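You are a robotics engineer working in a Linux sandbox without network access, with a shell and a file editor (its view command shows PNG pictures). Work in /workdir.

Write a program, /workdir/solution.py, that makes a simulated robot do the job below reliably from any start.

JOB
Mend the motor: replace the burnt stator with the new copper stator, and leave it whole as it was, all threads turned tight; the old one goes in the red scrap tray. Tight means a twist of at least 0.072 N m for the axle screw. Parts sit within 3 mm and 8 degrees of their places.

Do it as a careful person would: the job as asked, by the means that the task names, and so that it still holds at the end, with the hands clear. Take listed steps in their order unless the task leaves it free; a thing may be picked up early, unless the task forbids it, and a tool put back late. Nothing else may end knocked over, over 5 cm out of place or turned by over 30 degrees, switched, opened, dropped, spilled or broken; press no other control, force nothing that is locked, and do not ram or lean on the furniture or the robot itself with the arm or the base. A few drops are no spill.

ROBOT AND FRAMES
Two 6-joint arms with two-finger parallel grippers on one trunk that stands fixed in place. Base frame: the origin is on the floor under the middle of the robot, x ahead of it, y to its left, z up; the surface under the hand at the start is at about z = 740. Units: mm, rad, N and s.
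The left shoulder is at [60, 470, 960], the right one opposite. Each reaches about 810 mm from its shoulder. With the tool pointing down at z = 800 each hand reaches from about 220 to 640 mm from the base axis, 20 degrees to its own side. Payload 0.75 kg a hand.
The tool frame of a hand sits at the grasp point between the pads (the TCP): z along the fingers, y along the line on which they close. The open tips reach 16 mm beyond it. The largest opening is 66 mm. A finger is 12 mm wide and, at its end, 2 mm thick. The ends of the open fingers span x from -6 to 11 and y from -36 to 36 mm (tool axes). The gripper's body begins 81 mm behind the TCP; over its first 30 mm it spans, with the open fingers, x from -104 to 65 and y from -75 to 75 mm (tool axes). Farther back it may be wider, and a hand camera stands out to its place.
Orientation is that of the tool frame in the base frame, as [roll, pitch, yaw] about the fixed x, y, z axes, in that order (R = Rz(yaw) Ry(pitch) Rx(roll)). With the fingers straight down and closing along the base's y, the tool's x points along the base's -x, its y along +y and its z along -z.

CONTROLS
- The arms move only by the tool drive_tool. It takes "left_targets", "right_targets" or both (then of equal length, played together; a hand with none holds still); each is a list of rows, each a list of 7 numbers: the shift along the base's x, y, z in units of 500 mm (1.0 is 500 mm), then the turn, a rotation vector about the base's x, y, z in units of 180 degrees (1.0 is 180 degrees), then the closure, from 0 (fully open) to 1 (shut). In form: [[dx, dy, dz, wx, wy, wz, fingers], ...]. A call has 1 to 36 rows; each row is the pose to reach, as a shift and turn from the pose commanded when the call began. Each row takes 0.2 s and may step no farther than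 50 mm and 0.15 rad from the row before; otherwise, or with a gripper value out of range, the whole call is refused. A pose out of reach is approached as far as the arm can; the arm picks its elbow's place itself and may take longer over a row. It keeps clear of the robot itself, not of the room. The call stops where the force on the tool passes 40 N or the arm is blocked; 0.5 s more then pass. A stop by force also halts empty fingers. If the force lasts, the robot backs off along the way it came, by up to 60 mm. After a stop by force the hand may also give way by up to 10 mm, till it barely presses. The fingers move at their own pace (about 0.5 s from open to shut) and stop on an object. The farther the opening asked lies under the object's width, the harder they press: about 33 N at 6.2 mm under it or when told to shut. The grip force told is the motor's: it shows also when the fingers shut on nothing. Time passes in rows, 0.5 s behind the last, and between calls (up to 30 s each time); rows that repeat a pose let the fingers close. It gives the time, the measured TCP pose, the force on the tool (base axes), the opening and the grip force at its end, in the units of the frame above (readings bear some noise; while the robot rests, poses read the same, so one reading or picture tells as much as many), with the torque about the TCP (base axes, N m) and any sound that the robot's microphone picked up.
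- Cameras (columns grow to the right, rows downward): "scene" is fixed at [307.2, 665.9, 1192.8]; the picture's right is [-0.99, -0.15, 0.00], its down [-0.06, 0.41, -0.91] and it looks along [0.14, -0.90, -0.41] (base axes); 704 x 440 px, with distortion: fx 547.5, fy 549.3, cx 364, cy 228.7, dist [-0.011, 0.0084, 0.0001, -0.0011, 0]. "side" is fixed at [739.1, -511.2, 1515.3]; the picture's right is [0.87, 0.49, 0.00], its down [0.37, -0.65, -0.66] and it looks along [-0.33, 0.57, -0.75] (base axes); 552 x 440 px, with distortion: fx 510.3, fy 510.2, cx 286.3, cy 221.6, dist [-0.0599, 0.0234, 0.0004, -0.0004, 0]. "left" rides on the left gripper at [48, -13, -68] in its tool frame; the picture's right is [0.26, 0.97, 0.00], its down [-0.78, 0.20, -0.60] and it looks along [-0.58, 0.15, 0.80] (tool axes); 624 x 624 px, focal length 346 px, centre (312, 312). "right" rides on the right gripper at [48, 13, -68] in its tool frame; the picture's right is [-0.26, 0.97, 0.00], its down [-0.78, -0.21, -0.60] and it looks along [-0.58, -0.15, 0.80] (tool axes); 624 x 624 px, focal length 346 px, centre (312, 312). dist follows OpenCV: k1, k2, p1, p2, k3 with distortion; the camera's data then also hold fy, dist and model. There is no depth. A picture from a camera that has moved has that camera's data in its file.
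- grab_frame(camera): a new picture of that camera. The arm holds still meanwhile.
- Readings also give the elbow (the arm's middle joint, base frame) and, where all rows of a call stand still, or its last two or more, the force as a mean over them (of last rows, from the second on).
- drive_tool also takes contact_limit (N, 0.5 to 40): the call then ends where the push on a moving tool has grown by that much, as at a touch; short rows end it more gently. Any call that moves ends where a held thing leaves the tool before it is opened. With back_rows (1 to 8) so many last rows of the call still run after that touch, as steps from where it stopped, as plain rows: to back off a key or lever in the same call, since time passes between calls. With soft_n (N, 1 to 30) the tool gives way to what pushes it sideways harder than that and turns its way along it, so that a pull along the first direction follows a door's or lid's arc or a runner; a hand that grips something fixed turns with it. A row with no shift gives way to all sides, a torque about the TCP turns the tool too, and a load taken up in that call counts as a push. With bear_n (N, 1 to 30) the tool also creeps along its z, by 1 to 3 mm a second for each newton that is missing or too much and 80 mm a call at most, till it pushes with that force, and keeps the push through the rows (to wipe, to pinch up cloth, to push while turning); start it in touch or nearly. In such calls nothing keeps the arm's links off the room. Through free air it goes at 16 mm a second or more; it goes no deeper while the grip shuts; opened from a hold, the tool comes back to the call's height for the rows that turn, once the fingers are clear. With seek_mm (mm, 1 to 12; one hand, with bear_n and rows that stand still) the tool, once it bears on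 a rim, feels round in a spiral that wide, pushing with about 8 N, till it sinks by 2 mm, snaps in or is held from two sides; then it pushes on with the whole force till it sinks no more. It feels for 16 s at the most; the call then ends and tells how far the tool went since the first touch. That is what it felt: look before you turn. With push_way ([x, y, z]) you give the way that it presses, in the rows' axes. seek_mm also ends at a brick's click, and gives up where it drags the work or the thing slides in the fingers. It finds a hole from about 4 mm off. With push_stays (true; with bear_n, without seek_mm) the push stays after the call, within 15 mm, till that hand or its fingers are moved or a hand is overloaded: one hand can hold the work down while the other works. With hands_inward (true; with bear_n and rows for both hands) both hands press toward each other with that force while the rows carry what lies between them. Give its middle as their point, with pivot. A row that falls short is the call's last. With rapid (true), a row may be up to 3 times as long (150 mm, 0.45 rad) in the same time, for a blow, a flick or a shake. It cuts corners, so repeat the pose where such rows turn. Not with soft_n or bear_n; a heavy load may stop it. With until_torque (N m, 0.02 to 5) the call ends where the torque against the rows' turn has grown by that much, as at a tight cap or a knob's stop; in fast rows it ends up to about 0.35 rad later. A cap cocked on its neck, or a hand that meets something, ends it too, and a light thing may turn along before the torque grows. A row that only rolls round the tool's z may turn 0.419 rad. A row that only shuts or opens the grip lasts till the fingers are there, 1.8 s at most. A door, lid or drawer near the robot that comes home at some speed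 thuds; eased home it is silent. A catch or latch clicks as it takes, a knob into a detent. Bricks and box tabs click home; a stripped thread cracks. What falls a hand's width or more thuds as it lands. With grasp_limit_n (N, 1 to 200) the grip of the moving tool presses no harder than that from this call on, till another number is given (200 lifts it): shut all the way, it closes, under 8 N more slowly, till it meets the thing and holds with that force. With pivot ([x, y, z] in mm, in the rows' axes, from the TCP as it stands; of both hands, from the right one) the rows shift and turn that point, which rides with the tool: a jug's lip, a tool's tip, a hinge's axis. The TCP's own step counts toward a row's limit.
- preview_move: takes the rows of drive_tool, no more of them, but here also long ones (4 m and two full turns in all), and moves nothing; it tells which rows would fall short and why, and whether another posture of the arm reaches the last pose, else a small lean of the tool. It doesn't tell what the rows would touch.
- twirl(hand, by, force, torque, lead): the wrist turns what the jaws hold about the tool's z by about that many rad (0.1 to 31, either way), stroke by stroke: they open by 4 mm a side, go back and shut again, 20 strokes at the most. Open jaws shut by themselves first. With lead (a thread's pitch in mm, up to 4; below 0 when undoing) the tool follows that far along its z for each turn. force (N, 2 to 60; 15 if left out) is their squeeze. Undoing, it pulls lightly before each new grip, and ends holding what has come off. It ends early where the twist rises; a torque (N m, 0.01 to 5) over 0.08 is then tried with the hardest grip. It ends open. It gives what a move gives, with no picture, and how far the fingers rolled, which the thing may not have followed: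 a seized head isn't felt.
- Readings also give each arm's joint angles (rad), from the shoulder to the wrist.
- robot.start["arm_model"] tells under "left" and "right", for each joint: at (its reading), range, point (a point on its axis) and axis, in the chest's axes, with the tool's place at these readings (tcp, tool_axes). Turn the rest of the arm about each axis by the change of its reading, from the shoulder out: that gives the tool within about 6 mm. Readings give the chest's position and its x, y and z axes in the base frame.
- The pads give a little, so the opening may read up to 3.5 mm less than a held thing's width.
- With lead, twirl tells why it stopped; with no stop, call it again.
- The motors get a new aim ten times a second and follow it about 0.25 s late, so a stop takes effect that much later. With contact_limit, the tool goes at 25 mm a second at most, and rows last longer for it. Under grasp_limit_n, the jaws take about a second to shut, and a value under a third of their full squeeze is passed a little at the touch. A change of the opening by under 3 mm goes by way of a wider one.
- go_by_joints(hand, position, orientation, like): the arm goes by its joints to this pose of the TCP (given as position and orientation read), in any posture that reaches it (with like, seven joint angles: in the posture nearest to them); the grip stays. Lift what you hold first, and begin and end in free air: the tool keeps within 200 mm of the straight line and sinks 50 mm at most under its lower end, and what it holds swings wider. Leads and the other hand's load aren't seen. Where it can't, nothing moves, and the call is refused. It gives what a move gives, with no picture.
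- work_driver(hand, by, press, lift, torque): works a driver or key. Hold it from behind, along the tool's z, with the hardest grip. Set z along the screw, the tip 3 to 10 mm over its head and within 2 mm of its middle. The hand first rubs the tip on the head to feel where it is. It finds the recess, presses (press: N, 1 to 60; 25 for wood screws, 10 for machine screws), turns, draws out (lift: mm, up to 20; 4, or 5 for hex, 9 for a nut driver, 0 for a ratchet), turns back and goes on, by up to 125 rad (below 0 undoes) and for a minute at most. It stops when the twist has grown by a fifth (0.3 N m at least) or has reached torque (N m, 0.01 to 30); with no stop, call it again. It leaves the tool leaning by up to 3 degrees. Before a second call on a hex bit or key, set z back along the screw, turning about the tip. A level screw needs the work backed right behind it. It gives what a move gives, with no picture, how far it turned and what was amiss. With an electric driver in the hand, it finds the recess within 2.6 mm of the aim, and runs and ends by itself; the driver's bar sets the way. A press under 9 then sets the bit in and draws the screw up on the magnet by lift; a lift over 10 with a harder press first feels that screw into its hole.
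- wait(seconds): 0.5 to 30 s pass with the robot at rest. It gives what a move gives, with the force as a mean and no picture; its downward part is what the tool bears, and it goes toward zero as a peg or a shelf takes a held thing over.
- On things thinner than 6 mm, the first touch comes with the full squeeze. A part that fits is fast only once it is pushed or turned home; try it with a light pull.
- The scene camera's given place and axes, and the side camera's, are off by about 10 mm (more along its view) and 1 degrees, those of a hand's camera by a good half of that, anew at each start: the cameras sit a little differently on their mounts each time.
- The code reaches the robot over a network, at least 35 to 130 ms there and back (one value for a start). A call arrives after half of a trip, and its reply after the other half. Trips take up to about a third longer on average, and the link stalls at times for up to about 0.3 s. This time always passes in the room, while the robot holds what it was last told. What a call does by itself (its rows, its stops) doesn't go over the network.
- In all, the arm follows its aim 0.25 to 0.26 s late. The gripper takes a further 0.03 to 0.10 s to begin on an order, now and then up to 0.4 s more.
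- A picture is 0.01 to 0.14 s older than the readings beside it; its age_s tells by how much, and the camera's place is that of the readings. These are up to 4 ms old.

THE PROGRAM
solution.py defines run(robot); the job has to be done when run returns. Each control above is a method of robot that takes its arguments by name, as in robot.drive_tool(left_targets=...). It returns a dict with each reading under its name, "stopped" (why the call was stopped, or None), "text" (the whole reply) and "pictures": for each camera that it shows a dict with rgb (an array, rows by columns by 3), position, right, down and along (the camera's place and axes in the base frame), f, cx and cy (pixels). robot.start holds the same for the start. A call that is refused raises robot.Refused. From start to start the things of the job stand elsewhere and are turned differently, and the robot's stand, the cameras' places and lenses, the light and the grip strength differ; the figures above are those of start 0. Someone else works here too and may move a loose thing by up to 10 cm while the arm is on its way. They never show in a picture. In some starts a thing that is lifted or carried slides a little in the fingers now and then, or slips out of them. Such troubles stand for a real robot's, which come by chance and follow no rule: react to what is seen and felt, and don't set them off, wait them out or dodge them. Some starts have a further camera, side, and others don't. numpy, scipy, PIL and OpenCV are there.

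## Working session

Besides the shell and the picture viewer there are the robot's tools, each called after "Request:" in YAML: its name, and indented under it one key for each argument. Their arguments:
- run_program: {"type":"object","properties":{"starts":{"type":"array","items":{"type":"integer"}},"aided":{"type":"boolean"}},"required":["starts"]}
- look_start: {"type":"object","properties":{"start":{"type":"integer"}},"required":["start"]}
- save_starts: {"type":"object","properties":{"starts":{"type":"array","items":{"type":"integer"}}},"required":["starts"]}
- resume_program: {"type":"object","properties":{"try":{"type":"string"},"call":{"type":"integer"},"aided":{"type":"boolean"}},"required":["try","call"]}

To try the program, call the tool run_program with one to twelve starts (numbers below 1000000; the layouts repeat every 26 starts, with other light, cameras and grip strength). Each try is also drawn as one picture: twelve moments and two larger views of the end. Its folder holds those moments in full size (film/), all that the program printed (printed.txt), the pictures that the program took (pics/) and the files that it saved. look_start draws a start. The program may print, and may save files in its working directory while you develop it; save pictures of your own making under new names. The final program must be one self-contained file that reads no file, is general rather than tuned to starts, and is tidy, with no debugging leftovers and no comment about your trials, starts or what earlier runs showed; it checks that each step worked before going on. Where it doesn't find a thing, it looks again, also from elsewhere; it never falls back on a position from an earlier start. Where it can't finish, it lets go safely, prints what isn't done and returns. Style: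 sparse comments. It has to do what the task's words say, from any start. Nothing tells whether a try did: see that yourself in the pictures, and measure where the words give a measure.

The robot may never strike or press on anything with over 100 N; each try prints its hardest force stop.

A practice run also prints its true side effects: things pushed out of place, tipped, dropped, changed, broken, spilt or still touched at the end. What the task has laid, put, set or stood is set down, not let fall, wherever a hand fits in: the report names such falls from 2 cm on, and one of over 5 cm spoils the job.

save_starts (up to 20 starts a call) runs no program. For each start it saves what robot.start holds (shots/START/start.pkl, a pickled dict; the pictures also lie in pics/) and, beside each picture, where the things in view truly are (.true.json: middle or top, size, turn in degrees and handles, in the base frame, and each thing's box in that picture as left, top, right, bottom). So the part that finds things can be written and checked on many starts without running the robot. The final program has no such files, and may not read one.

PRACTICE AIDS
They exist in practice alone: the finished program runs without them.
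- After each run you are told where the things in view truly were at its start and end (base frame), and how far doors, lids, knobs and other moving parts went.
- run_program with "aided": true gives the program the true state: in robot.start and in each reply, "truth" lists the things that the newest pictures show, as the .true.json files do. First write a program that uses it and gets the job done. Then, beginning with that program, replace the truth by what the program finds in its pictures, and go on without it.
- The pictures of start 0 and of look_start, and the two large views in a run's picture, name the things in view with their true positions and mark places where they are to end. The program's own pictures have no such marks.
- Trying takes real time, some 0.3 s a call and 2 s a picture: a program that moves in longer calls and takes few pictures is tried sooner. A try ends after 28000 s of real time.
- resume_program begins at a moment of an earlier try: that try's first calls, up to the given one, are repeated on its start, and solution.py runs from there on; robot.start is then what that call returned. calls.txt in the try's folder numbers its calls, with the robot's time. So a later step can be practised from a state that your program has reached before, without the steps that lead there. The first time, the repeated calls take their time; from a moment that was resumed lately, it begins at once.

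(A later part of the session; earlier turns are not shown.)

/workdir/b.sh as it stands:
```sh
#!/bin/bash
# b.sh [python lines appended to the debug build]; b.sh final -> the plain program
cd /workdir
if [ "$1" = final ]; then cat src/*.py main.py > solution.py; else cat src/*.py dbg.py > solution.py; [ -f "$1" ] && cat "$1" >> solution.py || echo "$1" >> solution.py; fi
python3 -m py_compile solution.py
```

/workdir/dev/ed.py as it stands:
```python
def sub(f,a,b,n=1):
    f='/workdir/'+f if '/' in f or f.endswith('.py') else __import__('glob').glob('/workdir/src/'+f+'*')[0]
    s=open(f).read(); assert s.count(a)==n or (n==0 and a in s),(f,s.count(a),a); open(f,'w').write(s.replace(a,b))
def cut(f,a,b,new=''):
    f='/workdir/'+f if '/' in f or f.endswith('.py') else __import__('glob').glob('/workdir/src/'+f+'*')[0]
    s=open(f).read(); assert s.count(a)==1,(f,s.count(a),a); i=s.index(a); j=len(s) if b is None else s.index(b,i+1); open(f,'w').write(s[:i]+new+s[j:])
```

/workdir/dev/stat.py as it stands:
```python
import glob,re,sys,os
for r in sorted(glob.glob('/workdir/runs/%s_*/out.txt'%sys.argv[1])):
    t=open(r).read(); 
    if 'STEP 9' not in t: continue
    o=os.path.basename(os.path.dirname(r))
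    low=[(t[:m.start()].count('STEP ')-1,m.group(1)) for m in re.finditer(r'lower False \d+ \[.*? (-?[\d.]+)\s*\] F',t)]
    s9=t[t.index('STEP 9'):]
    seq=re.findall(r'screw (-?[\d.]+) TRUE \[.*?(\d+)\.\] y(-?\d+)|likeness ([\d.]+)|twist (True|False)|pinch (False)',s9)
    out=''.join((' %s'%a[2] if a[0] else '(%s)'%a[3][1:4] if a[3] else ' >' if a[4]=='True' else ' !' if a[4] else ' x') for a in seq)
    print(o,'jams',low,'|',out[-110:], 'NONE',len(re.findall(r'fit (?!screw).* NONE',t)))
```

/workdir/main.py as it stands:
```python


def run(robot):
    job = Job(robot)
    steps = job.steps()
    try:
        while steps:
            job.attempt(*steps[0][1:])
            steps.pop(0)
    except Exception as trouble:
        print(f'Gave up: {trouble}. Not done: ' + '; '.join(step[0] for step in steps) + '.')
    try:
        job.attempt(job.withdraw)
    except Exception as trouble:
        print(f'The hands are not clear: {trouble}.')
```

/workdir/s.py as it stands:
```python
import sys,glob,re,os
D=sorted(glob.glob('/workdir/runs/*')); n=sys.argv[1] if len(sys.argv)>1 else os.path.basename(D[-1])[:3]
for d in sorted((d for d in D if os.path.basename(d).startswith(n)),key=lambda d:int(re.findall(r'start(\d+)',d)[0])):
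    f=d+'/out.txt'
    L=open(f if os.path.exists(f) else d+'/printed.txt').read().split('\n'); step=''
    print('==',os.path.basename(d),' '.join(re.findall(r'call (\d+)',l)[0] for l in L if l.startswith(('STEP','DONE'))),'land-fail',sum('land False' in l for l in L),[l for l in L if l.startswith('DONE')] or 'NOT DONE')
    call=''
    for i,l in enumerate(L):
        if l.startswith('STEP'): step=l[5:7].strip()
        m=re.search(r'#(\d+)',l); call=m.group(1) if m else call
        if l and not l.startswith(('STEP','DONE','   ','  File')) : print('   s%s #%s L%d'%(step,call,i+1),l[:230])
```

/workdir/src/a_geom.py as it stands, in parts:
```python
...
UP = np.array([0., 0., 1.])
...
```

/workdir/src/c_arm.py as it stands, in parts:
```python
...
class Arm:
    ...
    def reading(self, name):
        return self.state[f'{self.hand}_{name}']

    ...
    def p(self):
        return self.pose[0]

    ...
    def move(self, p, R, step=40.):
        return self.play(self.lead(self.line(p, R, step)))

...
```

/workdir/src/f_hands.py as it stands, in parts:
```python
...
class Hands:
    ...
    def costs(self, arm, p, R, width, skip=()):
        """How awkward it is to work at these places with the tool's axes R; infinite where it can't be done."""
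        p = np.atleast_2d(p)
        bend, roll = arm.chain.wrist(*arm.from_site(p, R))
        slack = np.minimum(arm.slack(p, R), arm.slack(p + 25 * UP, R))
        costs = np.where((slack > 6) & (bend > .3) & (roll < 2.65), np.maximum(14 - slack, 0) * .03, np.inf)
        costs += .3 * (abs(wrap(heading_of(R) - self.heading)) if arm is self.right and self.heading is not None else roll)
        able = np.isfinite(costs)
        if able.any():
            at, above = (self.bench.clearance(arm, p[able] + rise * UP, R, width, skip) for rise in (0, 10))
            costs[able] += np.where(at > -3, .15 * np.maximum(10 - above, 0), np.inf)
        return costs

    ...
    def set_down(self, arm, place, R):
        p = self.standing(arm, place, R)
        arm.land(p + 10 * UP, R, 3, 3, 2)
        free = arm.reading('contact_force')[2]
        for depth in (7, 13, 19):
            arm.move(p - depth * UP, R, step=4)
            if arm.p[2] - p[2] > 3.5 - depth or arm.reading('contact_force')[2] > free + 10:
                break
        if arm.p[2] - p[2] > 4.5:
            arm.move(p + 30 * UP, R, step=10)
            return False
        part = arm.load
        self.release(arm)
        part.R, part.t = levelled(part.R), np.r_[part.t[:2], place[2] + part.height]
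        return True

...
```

```bash
cd /workdir && for s in 157 160 159; do grep -v "stops so far: ., the hardest at .. N'\]$" runs/060_start$s/out.txt | grep -B7 -A6 "slipped" | grep -v "land " | cut -c1-190; echo ======; done; python3 - <<'E'
exec(open('/workdir/dev/ed.py').read())
sub('f','''        for depth in (7, 13, 19):
            arm.move(p - depth * UP, R, step=4)
            if arm.p[2] - p[2] > 3.5 - depth or arm.reading('contact_force')[2] > free + 10:
''','''        for depth in (5, 10, 15, 20):
            made = arm.move(p - depth * UP, R, step=4)
            if not made or arm.p[2] - p[2] > 3.5 - depth or arm.reading('contact_force')[2] > free + 10:
''')
sub('f','''(bend > .3) & (roll < 2.65), np.maximum(14 - slack, 0) * .03, np.inf)''','''(bend > .05) & (roll < 2.65), np.maximum(14 - slack, 0) * .03 + 3 * (bend < .3), np.inf)''')
E
```

```text
    lifted [-176.24 -218.8    33.2 ] w 40.1 held [2.64 0.   3.83]
      #197 fit copper stator m0.61 s0.74 n106 [-177.64 -216.58   29.34] d [-0.1  -0.08 -0.03] [ 0.5 -0.7] y-89.8 TRUE [-177. -216.   22.] y60 t0 (0)
      #197 fit copper stator m0.61 s0.76 n108 [-177.64 -216.64   29.23] d [ 0.   -0.06 -0.11] [ 0.2 -0.5] y-89.9 TRUE [-177. -216.   22.] y60 t0 (0)
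      held [ 2.58 -0.15  3.97] [ 0.1 -0. ] w 40.1
FETCHED {'name': 'yellow screwdriver', 'centre': [381.0, -322.0, 824.0], 'size': [28.0, 24.0, 156.0], 'yaw': -113.0, 'tilt': 2, 'foot_top_z': [746.0, 902.0], 'n': 197}
    spot right 0.57 [-164. -292.  -10.]
  #198 283s drive_tool {} stopped in row 4 (right hand): the held thing left the tool; the commanded pose is now the measured one []
the copper stator slipped out of the fingers; trying again
  HUNT copper stator [-175.17 -216.94   98.78]
    #204 travel right 3 [-203. -229.  120.] yaw 23 lean 0 miss [-1. -0.  0.]
      #206 fit copper stator NONE [-198.97 -224.     42.  ] TRUE [-186. -220.   -2.] y54 t0 (0)
      #206 fit copper stator m0.47 s0.57 n89 [-199.87 -224.22   43.4 ] d [ 2.6   0.98 -8.6 ] [-0.9  3.2] y-96.5 TRUE [-186. -220.   -2.] y54 t0 (0)
      #206 fit copper stator NONE [-205.97 -226.41   62.  ] TRUE [-186. -220.   -2.] y54 t0 (0)
      #206 fit copper stator m0.68 s0.96 n149 [-186.9  -219.77    7.12] d [ 1.55  0.62 -4.88] [-0.1  1.6] y-96.5 TRUE [-186. -220.   -2.] y54 t0 (0)
======
    #102 gripped [-162.21 -175.32   10.08] w 40.0
    lifted [-161.71 -175.17   31.48] w 40.0 held [-0.87  0.    4.5 ]
      #104 fit copper stator m0.45 s0.85 n121 [-161.65 -171.41   28.35] d [0.06 0.52 0.11] [ 0.5 -1.5] y0.3 TRUE [-161. -174.   20.] y-119 t1 (0)
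      #104 fit copper stator m0.44 s0.79 n112 [-161.69 -171.55   28.38] d [-0.05 -0.14  0.03] [ 0.1 -1. ] y0.9 TRUE [-161. -174.   20.] y-119 t1 (0)
      held [-1.27 -0.02  4.6 ] [ 0.7 34.1] w 40.0
    spot right 0.47 [ -50.42 -152.66  -10.  ]
  #106 155s drive_tool {} stopped in row 22 (right hand): the held thing left the tool; the commanded pose is now the measured one ['heard: thud']
the copper stator slipped out of the fingers; trying again
  HUNT copper stator [-103.67 -161.22  123.8 ]
    #113 travel right 4 [-132. -170.  120.] yaw 17 lean 0 miss [-0. -0. -1.]
      #115 fit copper stator m0.44 s0.60 n94 [-141.38 -176.73   37.94] d [ 0.89 -0.03 -4.06] [-1.8  1.2] y-76.6 TRUE [-131. -178.   -1.] y164 t0 (0)
      #115 fit copper stator m0.44 s0.56 n88 [-142.73 -176.52   42.68] d [ 2.35 -0.3  -9.32] [2.7 6. ] y-76.9 TRUE [-131. -178.   -1.] y164 t0 (0)
      #115 fit copper stator NONE [-147.88 -175.74   62.  ] TRUE [-131. -178.   -1.] y164 t0 (0)
      #115 fit copper stator m0.63 s0.92 n144 [-132.79 -178.14    7.52] d [ 1.05  0.01 -4.48] [0.2 0.7] y-76.2 TRUE [-131. -178.   -1.] y164 t0 (0)
--
    #202 gripped [-163.46 -234.91    9.94] w 39.8
    lifted [-162.43 -235.54   31.85] w 39.8 held [-1.16  0.    4.02]
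      #204 fit copper stator m0.41 s0.83 n118 [-162.34 -232.24   29.35] d [0.02 0.08 0.18] [ 0.2 -1.3] y-61.0 TRUE [-161. -234.   21.] y179 t1 (0)
      #204 fit copper stator m0.40 s0.80 n113 [-162.38 -232.41   29.41] d [-0.05 -0.17  0.06] [-0.  -0.8] y-60.6 TRUE [-161. -234.   21.] y179 t1 (0)
      held [-1.21  0.02  3.78] [ 0.5 34.2] w 39.8
    spot right 0.47 [ -50.42 -152.66  -10.  ]
  #205 286s drive_tool {} stopped in row 5 (right hand): the held thing left the tool; the commanded pose is now the measured one []
the copper stator slipped out of the fingers; trying again
  HUNT copper stator [-162.3 -234.6  129.1]
    #211 travel right 4 [-192. -238.  120.] yaw 7 lean 0 miss [-2. -0. -0.]
      #213 fit copper stator m0.46 s0.58 n91 [-162.82 -231.89   39.57] d [ 0.89  0.03 -2.43] [ 1.8 -0.4] y-60.5 TRUE [-144. -234.   -1.] y179 t0 (0)
      #213 fit copper stator m0.40 s0.55 n86 [-168.14 -231.62   49.92] d [ 0.77  0.02 -2.08] [-0.5 -0.4] y-61.4 TRUE [-144. -234.   -1.] y179 t0 (0)
      #213 fit copper stator NONE [-174.11 -231.36   62.  ] TRUE [-144. -234.   -1.] y179 t0 (0)
      #213 fit copper stator m0.66 s0.94 n146 [-146.44 -232.76    8.29] d [ 1.67 -0.01 -3.71] [-1.1  0.9] y-61.7 TRUE [-144. -234.   -1.] y179 t0 (0)
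======
      #177 fit copper stator m0.57 s0.76 n118 [-150.09 -340.71    7.25] d [ 0.22 -0.31  0.14] [ 0.3 -0.1] y30.1 TRUE [-150. -341.   -1.] y30 t0 (0)
    #178 gripped [-147.08 -340.13    9.37] w 40.1
    lifted [-146.9  -340.89   30.53] w 40.1 held [3.01 0.   2.12]
      #180 fit copper stator m0.58 s0.75 n107 [-149.84 -341.11   28.23] d [ 0.07 -0.2  -0.17] [ 0.3 -0.8] y30.2 TRUE [-149. -341.   20.] y30 t0 (0)
      #180 fit copper stator m0.58 s0.73 n103 [-149.89 -341.08   28.35] d [-0.05  0.03  0.12] [ 0.1 -0.3] y30.0 TRUE [-149. -341.   20.] y30 t0 (0)
      held [ 2.99 -0.17  2.17] [-0.1 -0.1] w 40.1
    spot right 1.41 [-150.97 -258.83  -10.  ]
the copper stator slipped out of the fingers; trying again
  HUNT copper stator [-150.52 -257.64   47.94]
    #188 travel right 2 [-179. -267.  120.] yaw 17 lean 0 miss [-0.  0.  3.]
      #190 fit copper stator m0.50 s0.60 n93 [-160.57 -258.48   37.73] d [ 1.52  0.25 -4.27] [-2.   0.2] y-37.5 TRUE [-146. -258.   -1.] y-37 t0 (0)
      #190 fit copper stator NONE [-166.49 -259.1    52.  ] TRUE [-146. -258.   -1.] y-37 t0 (0)
      #190 fit copper stator NONE [-170.88 -259.46   62.  ] TRUE [-146. -258.   -1.] y-37 t0 (0)
      #190 fit copper stator m0.71 s0.95 n148 [-146.98 -257.37    7.18] d [ 1.93  0.27 -4.82] [-0.5  0.5] y-37.1 TRUE [-146. -258.   -1.] y-37 t0 (0)
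======
```

```bash
cd /workdir && ./b.sh "MAX_CALLS=900"
```

```text
(no output)
```

Request:
run_program:
  starts: [173,185,192,177,179,170,162,175]
  aided: true

```text
start 173: the program ran to its end; ended at 565 s after 372 calls; force stops 0; side effects: none; picture: runs/061_start173/film.png
truly, at the start (base frame, mm): copper stator middle [590.0, -57.0, 749.0], turned 78.0 degrees; ball bearing middle [465.0, -100.0, 798.0], turned -90.0 degrees; rotor bell middle [465.0, -100.0, 792.0], turned -90.0 degrees; brass cup washer middle [465.0, -100.0, 812.0], turned -90.0 degrees; axle screw middle [465.0, -100.0, 811.0], turned -90.0 degrees; burnt stator middle [465.0, -100.0, 784.0], turned -90.0 degrees; scrap top [334.0, -69.0, 744.0], turned 64.0 degrees; stator holder middle [480.0, 115.0, 749.0], turned -90.0 degrees; red scrap tray middle [334.0, -69.0, 756.0], turned 64.0 degrees; yellow screwdriver middle [573.0, -308.0, 824.0], turned -63.0 degrees; screwdriver holder middle [564.0, -290.0, 768.0], turned -63.0 degrees
truly, at the end (base frame, mm): copper stator middle [465.0, -100.0, 784.0], turned -120.0 degrees; ball bearing middle [465.0, -100.0, 798.0], turned -106.0 degrees; rotor bell middle [465.0, -100.0, 792.0], turned -90.0 degrees; brass cup washer middle [465.0, -100.0, 812.0], turned -91.0 degrees; axle screw middle [465.0, -100.0, 811.0], turned 9.0 degrees; burnt stator middle [340.0, -64.0, 752.0], turned -87.0 degrees; scrap top [334.0, -69.0, 744.0], turned 64.0 degrees; yellow screwdriver middle [573.0, -308.0, 824.0], turned -63.0 degrees; screwdriver holder middle [564.0, -290.0, 768.0], turned -63.0 degrees; red scrap tray middle [334.0, -69.0, 756.0], turned 64.0 degrees; stator holder middle [480.0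, 115.0, 749.0], turned -90.0 degrees

start 185: the program ran to its end; ended at 500 s after 319 calls; force stops 0; side effects: none; picture: runs/061_start185/film.png
truly, at the start (base frame, mm): copper stator middle [378.0, -125.0, 759.0], turned 11.0 degrees; ball bearing middle [415.0, -150.0, 798.0], turned -90.0 degrees; rotor bell middle [415.0, -150.0, 792.0], turned -90.0 degrees; brass cup washer middle [415.0, -150.0, 812.0], turned -90.0 degrees; axle screw middle [415.0, -150.0, 811.0], turned -90.0 degrees; burnt stator middle [415.0, -150.0, 784.0], turned -90.0 degrees; scrap top [321.0, -13.0, 744.0], turned -86.0 degrees; yellow screwdriver middle [366.0, -374.0, 824.0], turned -128.0 degrees; red scrap tray middle [321.0, -13.0, 756.0], turned -86.0 degrees; stator holder middle [430.0, 65.0, 749.0], turned -90.0 degrees; screwdriver holder middle [379.0, -358.0, 768.0], turned -128.0 degrees; motor leaflet middle [674.0, -211.0, 873.0], turned -97.0 degrees
truly, at the end (base frame, mm): copper stator middle [415.0, -150.0, 784.0], turned 60.0 degrees; ball bearing middle [415.0, -150.0, 798.0], turned -106.0 degrees; rotor bell middle [416.0, -150.0, 792.0], turned -90.0 degrees; brass cup washer middle [416.0, -150.0, 812.0], turned -90.0 degrees; axle screw middle [415.0, -150.0, 811.0], turned 16.0 degrees; burnt stator middle [318.0, -15.0, 752.0], turned -90.0 degrees; scrap top [321.0, -13.0, 744.0], turned -86.0 degrees; yellow screwdriver middle [366.0, -374.0, 824.0], turned -128.0 degrees; screwdriver holder middle [379.0, -358.0, 768.0], turned -128.0 degrees

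start 192: the program ran to its end; ended at 576 s after 375 calls; force stops 0; side effects: none; picture: runs/061_start192/film.png
truly, at the start (base frame, mm): copper stator middle [590.0, -127.0, 749.0], turned 10.0 degrees; rotor bell middle [465.0, -100.0, 792.0], turned -90.0 degrees; brass cup washer middle [465.0, -100.0, 812.0], turned -90.0 degrees; axle screw middle [465.0, -100.0, 811.0], turned -90.0 degrees; burnt stator middle [465.0, -100.0, 784.0], turned -90.0 degrees; scrap top [347.0, 216.0, 744.0], turned -57.0 degrees; yellow screwdriver middle [370.0, -292.0, 824.0], turned -80.0 degrees; red scrap tray middle [347.0, 216.0, 756.0], turned -57.0 degrees; stator holder middle [480.0, 115.0, 749.0], turned -90.0 degrees; screwdriver holder middle [366.0, -273.0, 768.0], turned -80.0 degrees
truly, at the end (base frame, mm): copper stator middle [465.0, -100.0, 784.0], turned 0.0 degrees; rotor bell middle [466.0, -100.0, 792.0], turned -90.0 degrees; brass cup washer middle [465.0, -100.0, 812.0], turned 139.0 degrees; axle screw middle [465.0, -100.0, 811.0], turned 15.0 degrees; burnt stator middle [348.0, 215.0, 752.0], turned -2.0 degrees; scrap top [347.0, 216.0, 744.0], turned -57.0 degrees; yellow screwdriver middle [370.0, -292.0, 824.0], turned -80.0 degrees; screwdriver holder middle [366.0, -273.0, 768.0], turned -80.0 degrees; red scrap tray middle [347.0, 216.0, 756.0], turned -57.0 degrees; stator holder middle [480.0, 115.0, 749.0], turned -90.0 degrees

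start 177: the program ran to its end; ended at 515 s after 331 calls; force stops 0; side effects: none; picture: runs/061_start177/film.png
truly, at the start (base frame, mm): copper stator middle [519.0, -136.0, 749.0], turned 5.0 degrees; ball bearing middle [415.0, -50.0, 798.0], turned -90.0 degrees; rotor bell middle [415.0, -50.0, 792.0], turned -90.0 degrees; brass cup washer middle [415.0, -50.0, 812.0], turned -90.0 degrees; axle screw middle [415.0, -50.0, 811.0], turned -90.0 degrees; burnt stator middle [415.0, -50.0, 784.0], turned -90.0 degrees; scrap top [318.0, 127.0, 744.0], turned -94.0 degrees; red scrap tray middle [318.0, 127.0, 756.0], turned -94.0 degrees; stator holder middle [430.0, 165.0, 749.0], turned -90.0 degrees; yellow screwdriver middle [410.0, -349.0, 824.0], turned -120.0 degrees; screwdriver holder middle [420.0, -331.0, 768.0], turned -120.0 degrees; motor leaflet middle [708.0, 43.0, 873.0], turned -76.0 degrees
truly, at the end (base frame, mm): copper stator middle [415.0, -50.0, 784.0], turned 0.0 degrees; ball bearing middle [415.0, -50.0, 798.0], turned -75.0 degrees; rotor bell middle [416.0, -50.0, 792.0], turned -90.0 degrees; brass cup washer middle [415.0, -51.0, 812.0], turned -90.0 degrees; axle screw middle [415.0, -50.0, 811.0], turned 64.0 degrees; burnt stator middle [320.0, 107.0, 752.0], turned -90.0 degrees; scrap top [318.0, 127.0, 744.0], turned -94.0 degrees; yellow screwdriver middle [410.0, -349.0, 824.0], turned -120.0 degrees; screwdriver holder middle [420.0, -331.0, 768.0], turned -120.0 degrees; red scrap tray middle [318.0, 127.0, 756.0], turned -94.0 degrees; stator holder middle [430.0, 165.0, 749.0], turned -90.0 degrees

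start 179: the program ran to its end; ended at 645 s after 393 calls; force stops 0; side effects: none; picture: runs/061_start179/film.png
truly, at the start (base frame, mm): copper stator middle [410.0, 202.0, 749.0], turned -146.0 degrees; rotor bell middle [515.0, -100.0, 792.0], turned -90.0 degrees; brass cup washer middle [515.0, -100.0, 812.0], turned -90.0 degrees; axle screw middle [515.0, -100.0, 811.0], turned -90.0 degrees; scrap top [359.0, 47.0, 744.0], turned -100.0 degrees; red scrap tray middle [359.0, 47.0, 756.0], turned -100.0 degrees; yellow screwdriver middle [571.0, -368.0, 824.0], turned -80.0 degrees; stator holder middle [530.0, 115.0, 749.0], turned -90.0 degrees; screwdriver holder middle [568.0, -348.0, 768.0], turned -80.0 degrees
truly, at the end (base frame, mm): copper stator middle [515.0, -100.0, 784.0], turned 30.0 degrees; rotor bell middle [515.0, -100.0, 792.0], turned -90.0 degrees; brass cup washer middle [515.0, -100.0, 812.0], turned -87.0 degrees; axle screw middle [515.0, -100.0, 811.0], turned -12.0 degrees; burnt stator middle [360.0, 50.0, 752.0], turned -90.0 degrees; scrap top [359.0, 47.0, 744.0], turned -100.0 degrees; yellow screwdriver middle [571.0, -368.0, 824.0], turned -80.0 degrees; screwdriver holder middle [568.0, -348.0, 768.0], turned -80.0 degrees

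start 170: the program ran to its end; ended at 548 s after 367 calls; force stops 0; side effects: none; picture: runs/061_start170/film.png
truly, at the start (base frame, mm): copper stator middle [483.0, 187.0, 749.0], turned 150.0 degrees; rotor bell middle [465.0, -100.0, 792.0], turned -90.0 degrees; brass cup washer middle [465.0, -100.0, 812.0], turned -90.0 degrees; axle screw middle [465.0, -100.0, 811.0], turned -90.0 degrees; scrap top [358.0, 172.0, 744.0], turned -95.0 degrees; red scrap tray middle [358.0, 172.0, 756.0], turned -95.0 degrees; stator holder middle [480.0, 115.0, 749.0], turned -90.0 degrees; motor leaflet middle [666.0, -51.0, 873.0], turned -94.0 degrees; yellow screwdriver middle [392.0, -376.0, 824.0], turned -82.0 degrees
truly, at the end (base frame, mm): copper stator middle [465.0, -100.0, 784.0], turned 120.0 degrees; ball bearing middle [465.0, -100.0, 798.0], turned -88.0 degrees; rotor bell middle [465.0, -101.0, 792.0], turned -90.0 degrees; brass cup washer middle [465.0, -100.0, 812.0], turned 107.0 degrees; axle screw middle [465.0, -100.0, 811.0], turned -3.0 degrees; burnt stator middle [363.0, 174.0, 752.0], turned -52.0 degrees; scrap top [358.0, 172.0, 744.0], turned -95.0 degrees; yellow screwdriver middle [392.0, -376.0, 824.0], turned -82.0 degrees; screwdriver holder middle [389.0, -356.0, 768.0], turned -82.0 degrees; red scrap tray middle [358.0, 172.0, 756.0], turned -95.0 degrees; stator holder middle [480.0, 115.0, 749.0], turned -90.0 degrees

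start 162: the program ran to its end; ended at 733 s after 502 calls; force stops 0; side effects: none; picture: runs/061_start162/film.png
truly, at the start (base frame, mm): copper stator middle [540.0, -235.0, 749.0], turned 57.0 degrees; ball bearing middle [515.0, -100.0, 798.0], turned -90.0 degrees; rotor bell middle [515.0, -100.0, 792.0], turned -90.0 degrees; brass cup washer middle [515.0, -100.0, 812.0], turned -90.0 degrees; axle screw middle [515.0, -100.0, 811.0], turned -90.0 degrees; burnt stator middle [515.0, -100.0, 784.0], turned -90.0 degrees; scrap top [412.0, 165.0, 744.0], turned -80.0 degrees; yellow screwdriver middle [605.0, -389.0, 824.0], turned -66.0 degrees; red scrap tray middle [412.0, 165.0, 756.0], turned -80.0 degrees; screwdriver holder middle [597.0, -371.0, 768.0], turned -66.0 degrees; stator holder middle [530.0, 115.0, 749.0], turned -90.0 degrees; motor leaflet middle [773.0, -152.0, 873.0], turned -89.0 degrees
truly, at the end (base frame, mm): copper stator middle [515.0, -100.0, 784.0], turned 60.0 degrees; rotor bell middle [515.0, -100.0, 792.0], turned -90.0 degrees; brass cup washer middle [515.0, -100.0, 812.0], turned -163.0 degrees; axle screw middle [515.0, -100.0, 811.0], turned -120.0 degrees; burnt stator middle [417.0, 168.0, 752.0], turned -50.0 degrees; scrap top [412.0, 165.0, 744.0], turned -80.0 degrees; yellow screwdriver middle [605.0, -389.0, 824.0], turned -66.0 degrees; red scrap tray middle [412.0, 165.0, 756.0], turned -80.0 degrees; screwdriver holder middle [597.0, -371.0, 768.0], turned -66.0 degrees

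start 175: the program ran to its end; ended at 553 s after 374 calls; force stops 0; side effects: none; picture: runs/061_start175/film.png
truly, at the start (base frame, mm): copper stator middle [549.0, -135.0, 749.0], turned 111.0 degrees; ball bearing middle [465.0, -100.0, 798.0], turned -90.0 degrees; rotor bell middle [465.0, -100.0, 792.0], turned -90.0 degrees; brass cup washer middle [465.0, -100.0, 812.0], turned -90.0 degrees; axle screw middle [465.0, -100.0, 811.0], turned -90.0 degrees; burnt stator middle [465.0, -100.0, 784.0], turned -90.0 degrees; scrap top [351.0, 99.0, 744.0], turned -78.0 degrees; red scrap tray middle [351.0, 99.0, 756.0], turned -78.0 degrees; stator holder middle [480.0, 115.0, 749.0], turned -90.0 degrees; yellow screwdriver middle [480.0, -301.0, 824.0], turned -75.0 degrees; screwdriver holder middle [475.0, -281.0, 768.0], turned -75.0 degrees
truly, at the end (base frame, mm): copper stator middle [465.0, -100.0, 784.0], turned 120.0 degrees; ball bearing middle [465.0, -100.0, 798.0], turned -106.0 degrees; rotor bell middle [465.0, -100.0, 792.0], turned -90.0 degrees; brass cup washer middle [465.0, -100.0, 812.0], turned -92.0 degrees; axle screw middle [465.0, -100.0, 811.0], turned -39.0 degrees; burnt stator middle [353.0, 79.0, 752.0], turned -61.0 degrees; scrap top [351.0, 99.0, 744.0], turned -78.0 degrees; yellow screwdriver middle [480.0, -301.0, 824.0], turned -75.0 degrees; screwdriver holder middle [475.0, -281.0, 768.0], turned -75.0 degrees; red scrap tray middle [351.0, 99.0, 756.0], turned -78.0 degrees; stator holder middle [480.0, 115.0, 749.0], turned -90.0 degrees
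```

```bash
cd /workdir && python3 s.py 061 | grep -v "held thing left"; python3 dev/stat.py 061; sed -n '/STEP 9/,$p' runs/061_start162/out.txt | grep -v "shift\|fit screw" | cut -c1-200 | head -120
```

```text
== 061_start162 0 34 37 95 117 140 183 213 309 392 498 502 land-fail 1 ['DONE call 502, 733 s, real 1140 s, cpu 94 s, 219 MB']
   s7 #274 L250 the bearing doesn't lie true in the fingers; trying again
   s8 #347 L338 the rotor bell doesn't lie true in the fingers; trying again
== 061_start170 0 34 37 101 122 149 192 244 274 297 363 367 land-fail 1 ['DONE call 367, 548 s, real 867 s, cpu 76 s, 222 MB']
== 061_start173 0 34 37 86 107 129 151 231 283 307 368 372 land-fail 0 ['DONE call 372, 565 s, real 903 s, cpu 94 s, 216 MB']
   s6 #191 L182 the copper stator slipped out of the fingers; trying again
   s6 #194 L184   HUNT copper stator [-1.94  1.97 98.3 ]
   s7 #235 L230 the bearing is not where it was; trying again
   s7 #235 L231   HUNT bearing [-102.24  -99.46    0.58]
== 061_start175 0 34 37 91 113 136 158 190 224 246 370 374 land-fail 0 ['DONE call 374, 553 s, real 861 s, cpu 78 s, 219 MB']
== 061_start177 0 34 37 87 109 151 177 209 236 262 326 331 land-fail 0 ['DONE call 331, 515 s, real 818 s, cpu 81 s, 216 MB']
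   s4 #118 L115 the bearing slipped out of the fingers; trying again
   s4 #122 L117   HUNT bearing [-1.25 -2.14 78.24]
== 061_start179 0 34 37 105 130 152 177 248 279 321 389 393 land-fail 1 ['DONE call 393, 645 s, real 921 s, cpu 78 s, 218 MB']
== 061_start185 0 34 37 88 109 130 154 185 216 242 315 319 land-fail 0 ['DONE call 319, 500 s, real 813 s, cpu 84 s, 219 MB']
== 061_start192 0 34 37 100 120 141 194 241 268 298 371 375 land-fail 0 ['DONE call 375, 576 s, real 908 s, cpu 87 s, 218 MB']
   s5 #168 L146 the burnt stator is not where it was; trying again
   s5 #168 L147   HUNT burnt stator [-175.42   56.1     6.99]
061_start162 jams [(7, '17.92'), (7, '17.94'), (7, '18.75'), (7, '18.94'), (7, '15.59'), (8, '6.14'), (8, '14.43')] | 2) > 61(.30) > 107(.29) x 107 > 151(.40) > -159(.35) > -97(.37) > -97(.95) ! -120(.62) > -120(.95) > -120(.94) NONE 0
061_start170 jams [] |  18 > 61(.24) > 108(.30) > 152(.36) > -162(.30) > -117(.25) > -66(.22) > 4(.40) > -1(.88) ! -3 > -3(.95) NONE 0
061_start173 jams [(7, '18.91')] |  27 > 74(.35) > 121(.23) > 169(.26) > -146(.32) > -94(.31) > -47(.33) > 9(.38) > 9(.90) > 9(.92) NONE 3
061_start175 jams [] | 34) > 137(.29) > -176(.23) > -134(.27) > -85(.23) ! 26(.39) ! -39(.28) ! -39 ! -39 ! -39 > -39(.86) ! -39(.88) NONE 0
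061_start177 jams [] |  36 > 78(.53) > 125(.37) > 171(.27) > -142(.17) > -90(.21) > -43(.18) > 4(.21) > 65(.35) > 64(.93) > 64(.93) NONE 0
061_start179 jams [] |  1 > 51(.30) > 97(.34) > 143(.29) > -170(.26) > -125(.23) > -78(.28) > -7(.49) > -12(.87) > -12(.89) NONE 0
061_start185 jams [] | 25) > 135(.21) > -178(.30) > -128(.23) > -83(.18) > -40(.23) > 34(.46) > 29(.84) > 17(.62) > 16(.93) > 16(.90) NONE 0
061_start192 jams [] |  34 > 84(.35) > 132(.34) > 180(.25) > -132(.36) > -88(.33) > -42(.31) > 18(.33) > 18(.97) > 15(.95) NONE 5
STEP 9 turn the screw tight: call 392, 555 s, real 949 s
    #395 travel right 2 [ 0.  0. 99.] yaw -154 lean 0 miss [-0.  0.  0.]
    #398 screw 5.42 TRUE [ 0.  0. 66.] y-84 t0 (0) TRUE [ 0.  1. 62.] y-90 t0 (0)
      land True 6 at [-1.02 -0.72 86.6 ] miss [ 0.15 -0.52 -1.43] [-0.4 -0.1  0.1] sag [  1. -25. -10.  -0.   3.   2.]
    pinch True 7 w 7.9 [-1.06 -0.73 84.98] [-11.5, -8.4, 1.5] grip 25.7 TRUE [ 0.  0. 42.] y-90 t0 (0)
    twist True 2.59 of 2.60 [-0.46 -1.43 84.67] w 7.8 F [-1.2, -1.6, -4.4] T [0.2, -0.15, 0.0]
    #409 screw 4.12 TRUE [ 0.  0. 65.] y-35 t0 (0) TRUE [ 0.  1. 62.] y-90 t0 (0)
    likeness 0.311
      land True 2 at [-0.97 -0.52 86.6 ] miss [-0.08  0.51  0.08] [-0.  -0.1  0. ] sag [  1. -24.  -9.   1.   4.   2.]
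    pinch True 3 w 8.2 [-1.15 -0.4  85.38] [-10.6, -8.6, 1.1] grip 26.0 TRUE [ 0.  0. 42.] y-90 t0 (0)
    twist True 2.59 of 2.60 [-0.15 -1.09 84.98] w 8.2 F [0.1, -1.4, -3.5] T [-0.11, 0.13, 0.03]
    #416 screw 3.96 TRUE [ 0.  0. 64.] y10 t0 (0) TRUE [ 0.  1. 62.] y-90 t0 (0)
    likeness 0.321
    pinch True 1 w 7.9 [-1.78 -1.2  86.3 ] [-11.2, -9.0, 0.2] grip 26.5 TRUE [ 0.  0. 42.] y-90 t0 (0)
    twist True 2.59 of 2.60 [ 0.13 -1.09 86.68] w 7.9 F [9.9, 9.1, 0.8] T [-0.16, 0.06, 0.02]
    #421 screw 2.96 TRUE [ 0.  0. 63.] y61 t0 (0) TRUE [ 0.  1. 62.] y-90 t0 (0)
    likeness 0.309
      land True 6 at [-1.04 -0.68 85.97] miss [0.73 0.86 1.03] [ 0.2  0.1 -0. ] sag [  1. -22. -10.   0.   3.   1.]
    pinch True 7 w 7.7 [-0.21 -0.23 86.59] [-8.0, -5.9, 2.7] grip 26.1 TRUE [ 0.  0. 42.] y-90 t0 (0)
    twist True 2.59 of 2.60 [ 0.19 -0.42 86.1 ] w 7.7 F [4.5, 2.8, -1.8] T [-0.03, 0.1, 0.01]
    #432 screw 3.32 TRUE [ 0.  0. 63.] y107 t0 (0) TRUE [ 0.  1. 62.] y-90 t0 (0)
    likeness 0.298
      land False 6 at [-0.88 -0.77 86.19] miss [-0.39 -0.99 -2.59] [-0.4  0.3  0.1] sag [  1. -25.  -9.   1.   1.   1.]
    pinch False 6 w 26.0 [-1.26 -1.76 83.6 ] [-11.8, -9.5, 0.6] grip 0.1 TRUE [ 0.  0. 42.] y-90 t0 (0)
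    #441 screw 2.76 TRUE [ 0.  0. 63.] y107 t0 (0) TRUE [ 0.  1. 62.] y-90 t0 (0)
      land True 4 at [-1.04 -0.77 85.86] miss [-0.37 -0.26 -0.66] [0.1 0.1 0.2] sag [  1. -23. -11.   1.   4.   2.]
    pinch True 5 w 8.0 [-1.61 -0.93 84.9 ] [-11.0, -9.7, 1.9] grip 26.2 TRUE [ 0.  0. 42.] y-90 t0 (0)
    twist True 2.59 of 2.60 [-0.41 -1.23 84.68] w 8.0 F [1.6, 1.0, -2.4] T [-0.03, 0.07, -0.02]
    #450 screw 1.29 TRUE [ 0.  0. 62.] y151 t0 (0) TRUE [ 0.  1. 62.] y-90 t0 (0)
    likeness 0.405
      land True 2 at [-1.21 -0.83 85.1 ] miss [-0.19  1.14 -0.3 ] [-0.2  0.1 -0.2] sag [ -0. -24.  -7.   2.   1.   1.]
    pinch True 3 w 7.8 [-0.5  -0.3  84.39] [7.9, 6.8, 6.4] grip 25.5 TRUE [ 0.  0. 42.] y-90 t0 (0)
    twist True 2.59 of 2.60 [ 0.   -0.69 84.29] w 7.8 F [14.5, 11.3, 2.4] T [-0.06, 0.19, 0.02]
    #457 screw 1.25 TRUE [ 0.  0. 61.] y-159 t0 (0) TRUE [ 0.  0. 62.] y-157 t0 (0)
    likeness 0.357
    pinch True 1 w 7.9 [-0.59 -0.54 84.5 ] [-12.2, -11.0, -0.3] grip 25.8 TRUE [ 0.  0. 42.] y-90 t0 (0)
    twist True 2.59 of 2.60 [ 0.11 -0.73 84.  ] w 7.9 F [-4.3, -4.9, 0.1] T [0.16, -0.14, 0.04]
    #462 screw 0.96 TRUE [ 0.  0. 61.] y-97 t0 (0) TRUE [ 0.  0. 62.] y-163 t0 (0)
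    likeness 0.373
    pinch True 1 w 7.9 [-1.2  -0.77 84.72] [-10.2, -9.0, 0.1] grip 25.7 TRUE [ 0.  0. 42.] y-90 t0 (0)
    twist True -0.55 of -0.54 [-0.11 -1.16 86.32] w 7.9 F [-6.2, -6.1, 0.3] T [0.04, -0.18, 0.03]
    #467 screw 1.85 TRUE [ 0.  0. 61.] y-97 t0 (0) TRUE [ 0.  0. 62.] y-163 t0 (0)
    likeness 0.958
      land True 3 at [-1.01 -0.93 85.31] miss [ 0.65 -0.9   0.68] [-0.2  0.  -0. ] sag [ -1. -24.  -8.   2.   1.   1.]
    pinch True 4 w 7.5 [-0.95 -0.95 84.48] [9.8, 8.4, 7.3] grip 25.4 TRUE [ 0.  0. 42.] y-90 t0 (0)
  #472 691s drive_tool {} stopped in row 7 (right hand): the held thing left the tool; the commanded pose is now the measured one []
    twist False -0.76 of -0.54 [-0.35  1.25 87.87] w 0.1 F [2.2, 2.1, 2.0] T [-0.19, 0.11, -0.01]
    #477 travel right 4 [ 0.  0. 99.] yaw 86 lean 0 miss [-1.  1.  2.]
    #480 screw 1.12 TRUE [ 0.  0. 61.] y-120 t0 (0) TRUE [ 0.  0. 62.] y-163 t0 (0)
    likeness 0.628
      land True 2 at [-1.05 -0.91 85.1 ] miss [-0.51 -0.99  0.8 ] [ 0.2  0.1 -0. ] sag [ -1. -21. -13.   1.   4.   2.]
    pinch True 3 w 7.7 [-2.06 -1.51 84.59] [-11.6, -9.4, 1.6] grip 26.3 TRUE [ 0.  0. 42.] y-90 t0 (0)
    twist True -0.55 of -0.54 [-0.06 -1.8  86.18] w 7.8 F [-3.0, -3.9, -1.7] T [0.22, -0.12, -0.01]
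    #487 screw 1.21 TRUE [ 0.  0. 61.] y-120 t0 (0) TRUE [ 0.  0. 62.] y-163 t0 (0)
    likeness 0.951
      land True 6 at [-1.04 -0.95 85.1 ] miss [ 1.    0.49 -1.2 ] [ 0.2 -0.  -0.1] sag [  1. -21. -16.   0.   6.  -0.]
    pinch True 7 w 8.0 [-0.54 -0.15 83.8 ] [-11.9, -10.2, 0.9] grip 26.2 TRUE [ 0.  0. 42.] y-90 t0 (0)
    twist True -0.55 of -0.54 [ 0.26  1.15 85.89] w 7.7 F [-3.6, -3.3, -2.1] T [0.21, -0.15, 0.03]
    #498 screw 0.29 TRUE [ 0.  0. 61.] y-120 t0 (0) TRUE [ 0.  0. 62.] y-163 t0 (0)
    likeness 0.947
STEP 10 withdraw: call 498, 723 s, real 1131 s
    #502 travel right 1 [-211. -304.  270.] yaw -0 lean 0 miss [-3. -2.  5.]
DONE call 502, 733 s, real 1140 s, cpu 94 s, 219 MB
```

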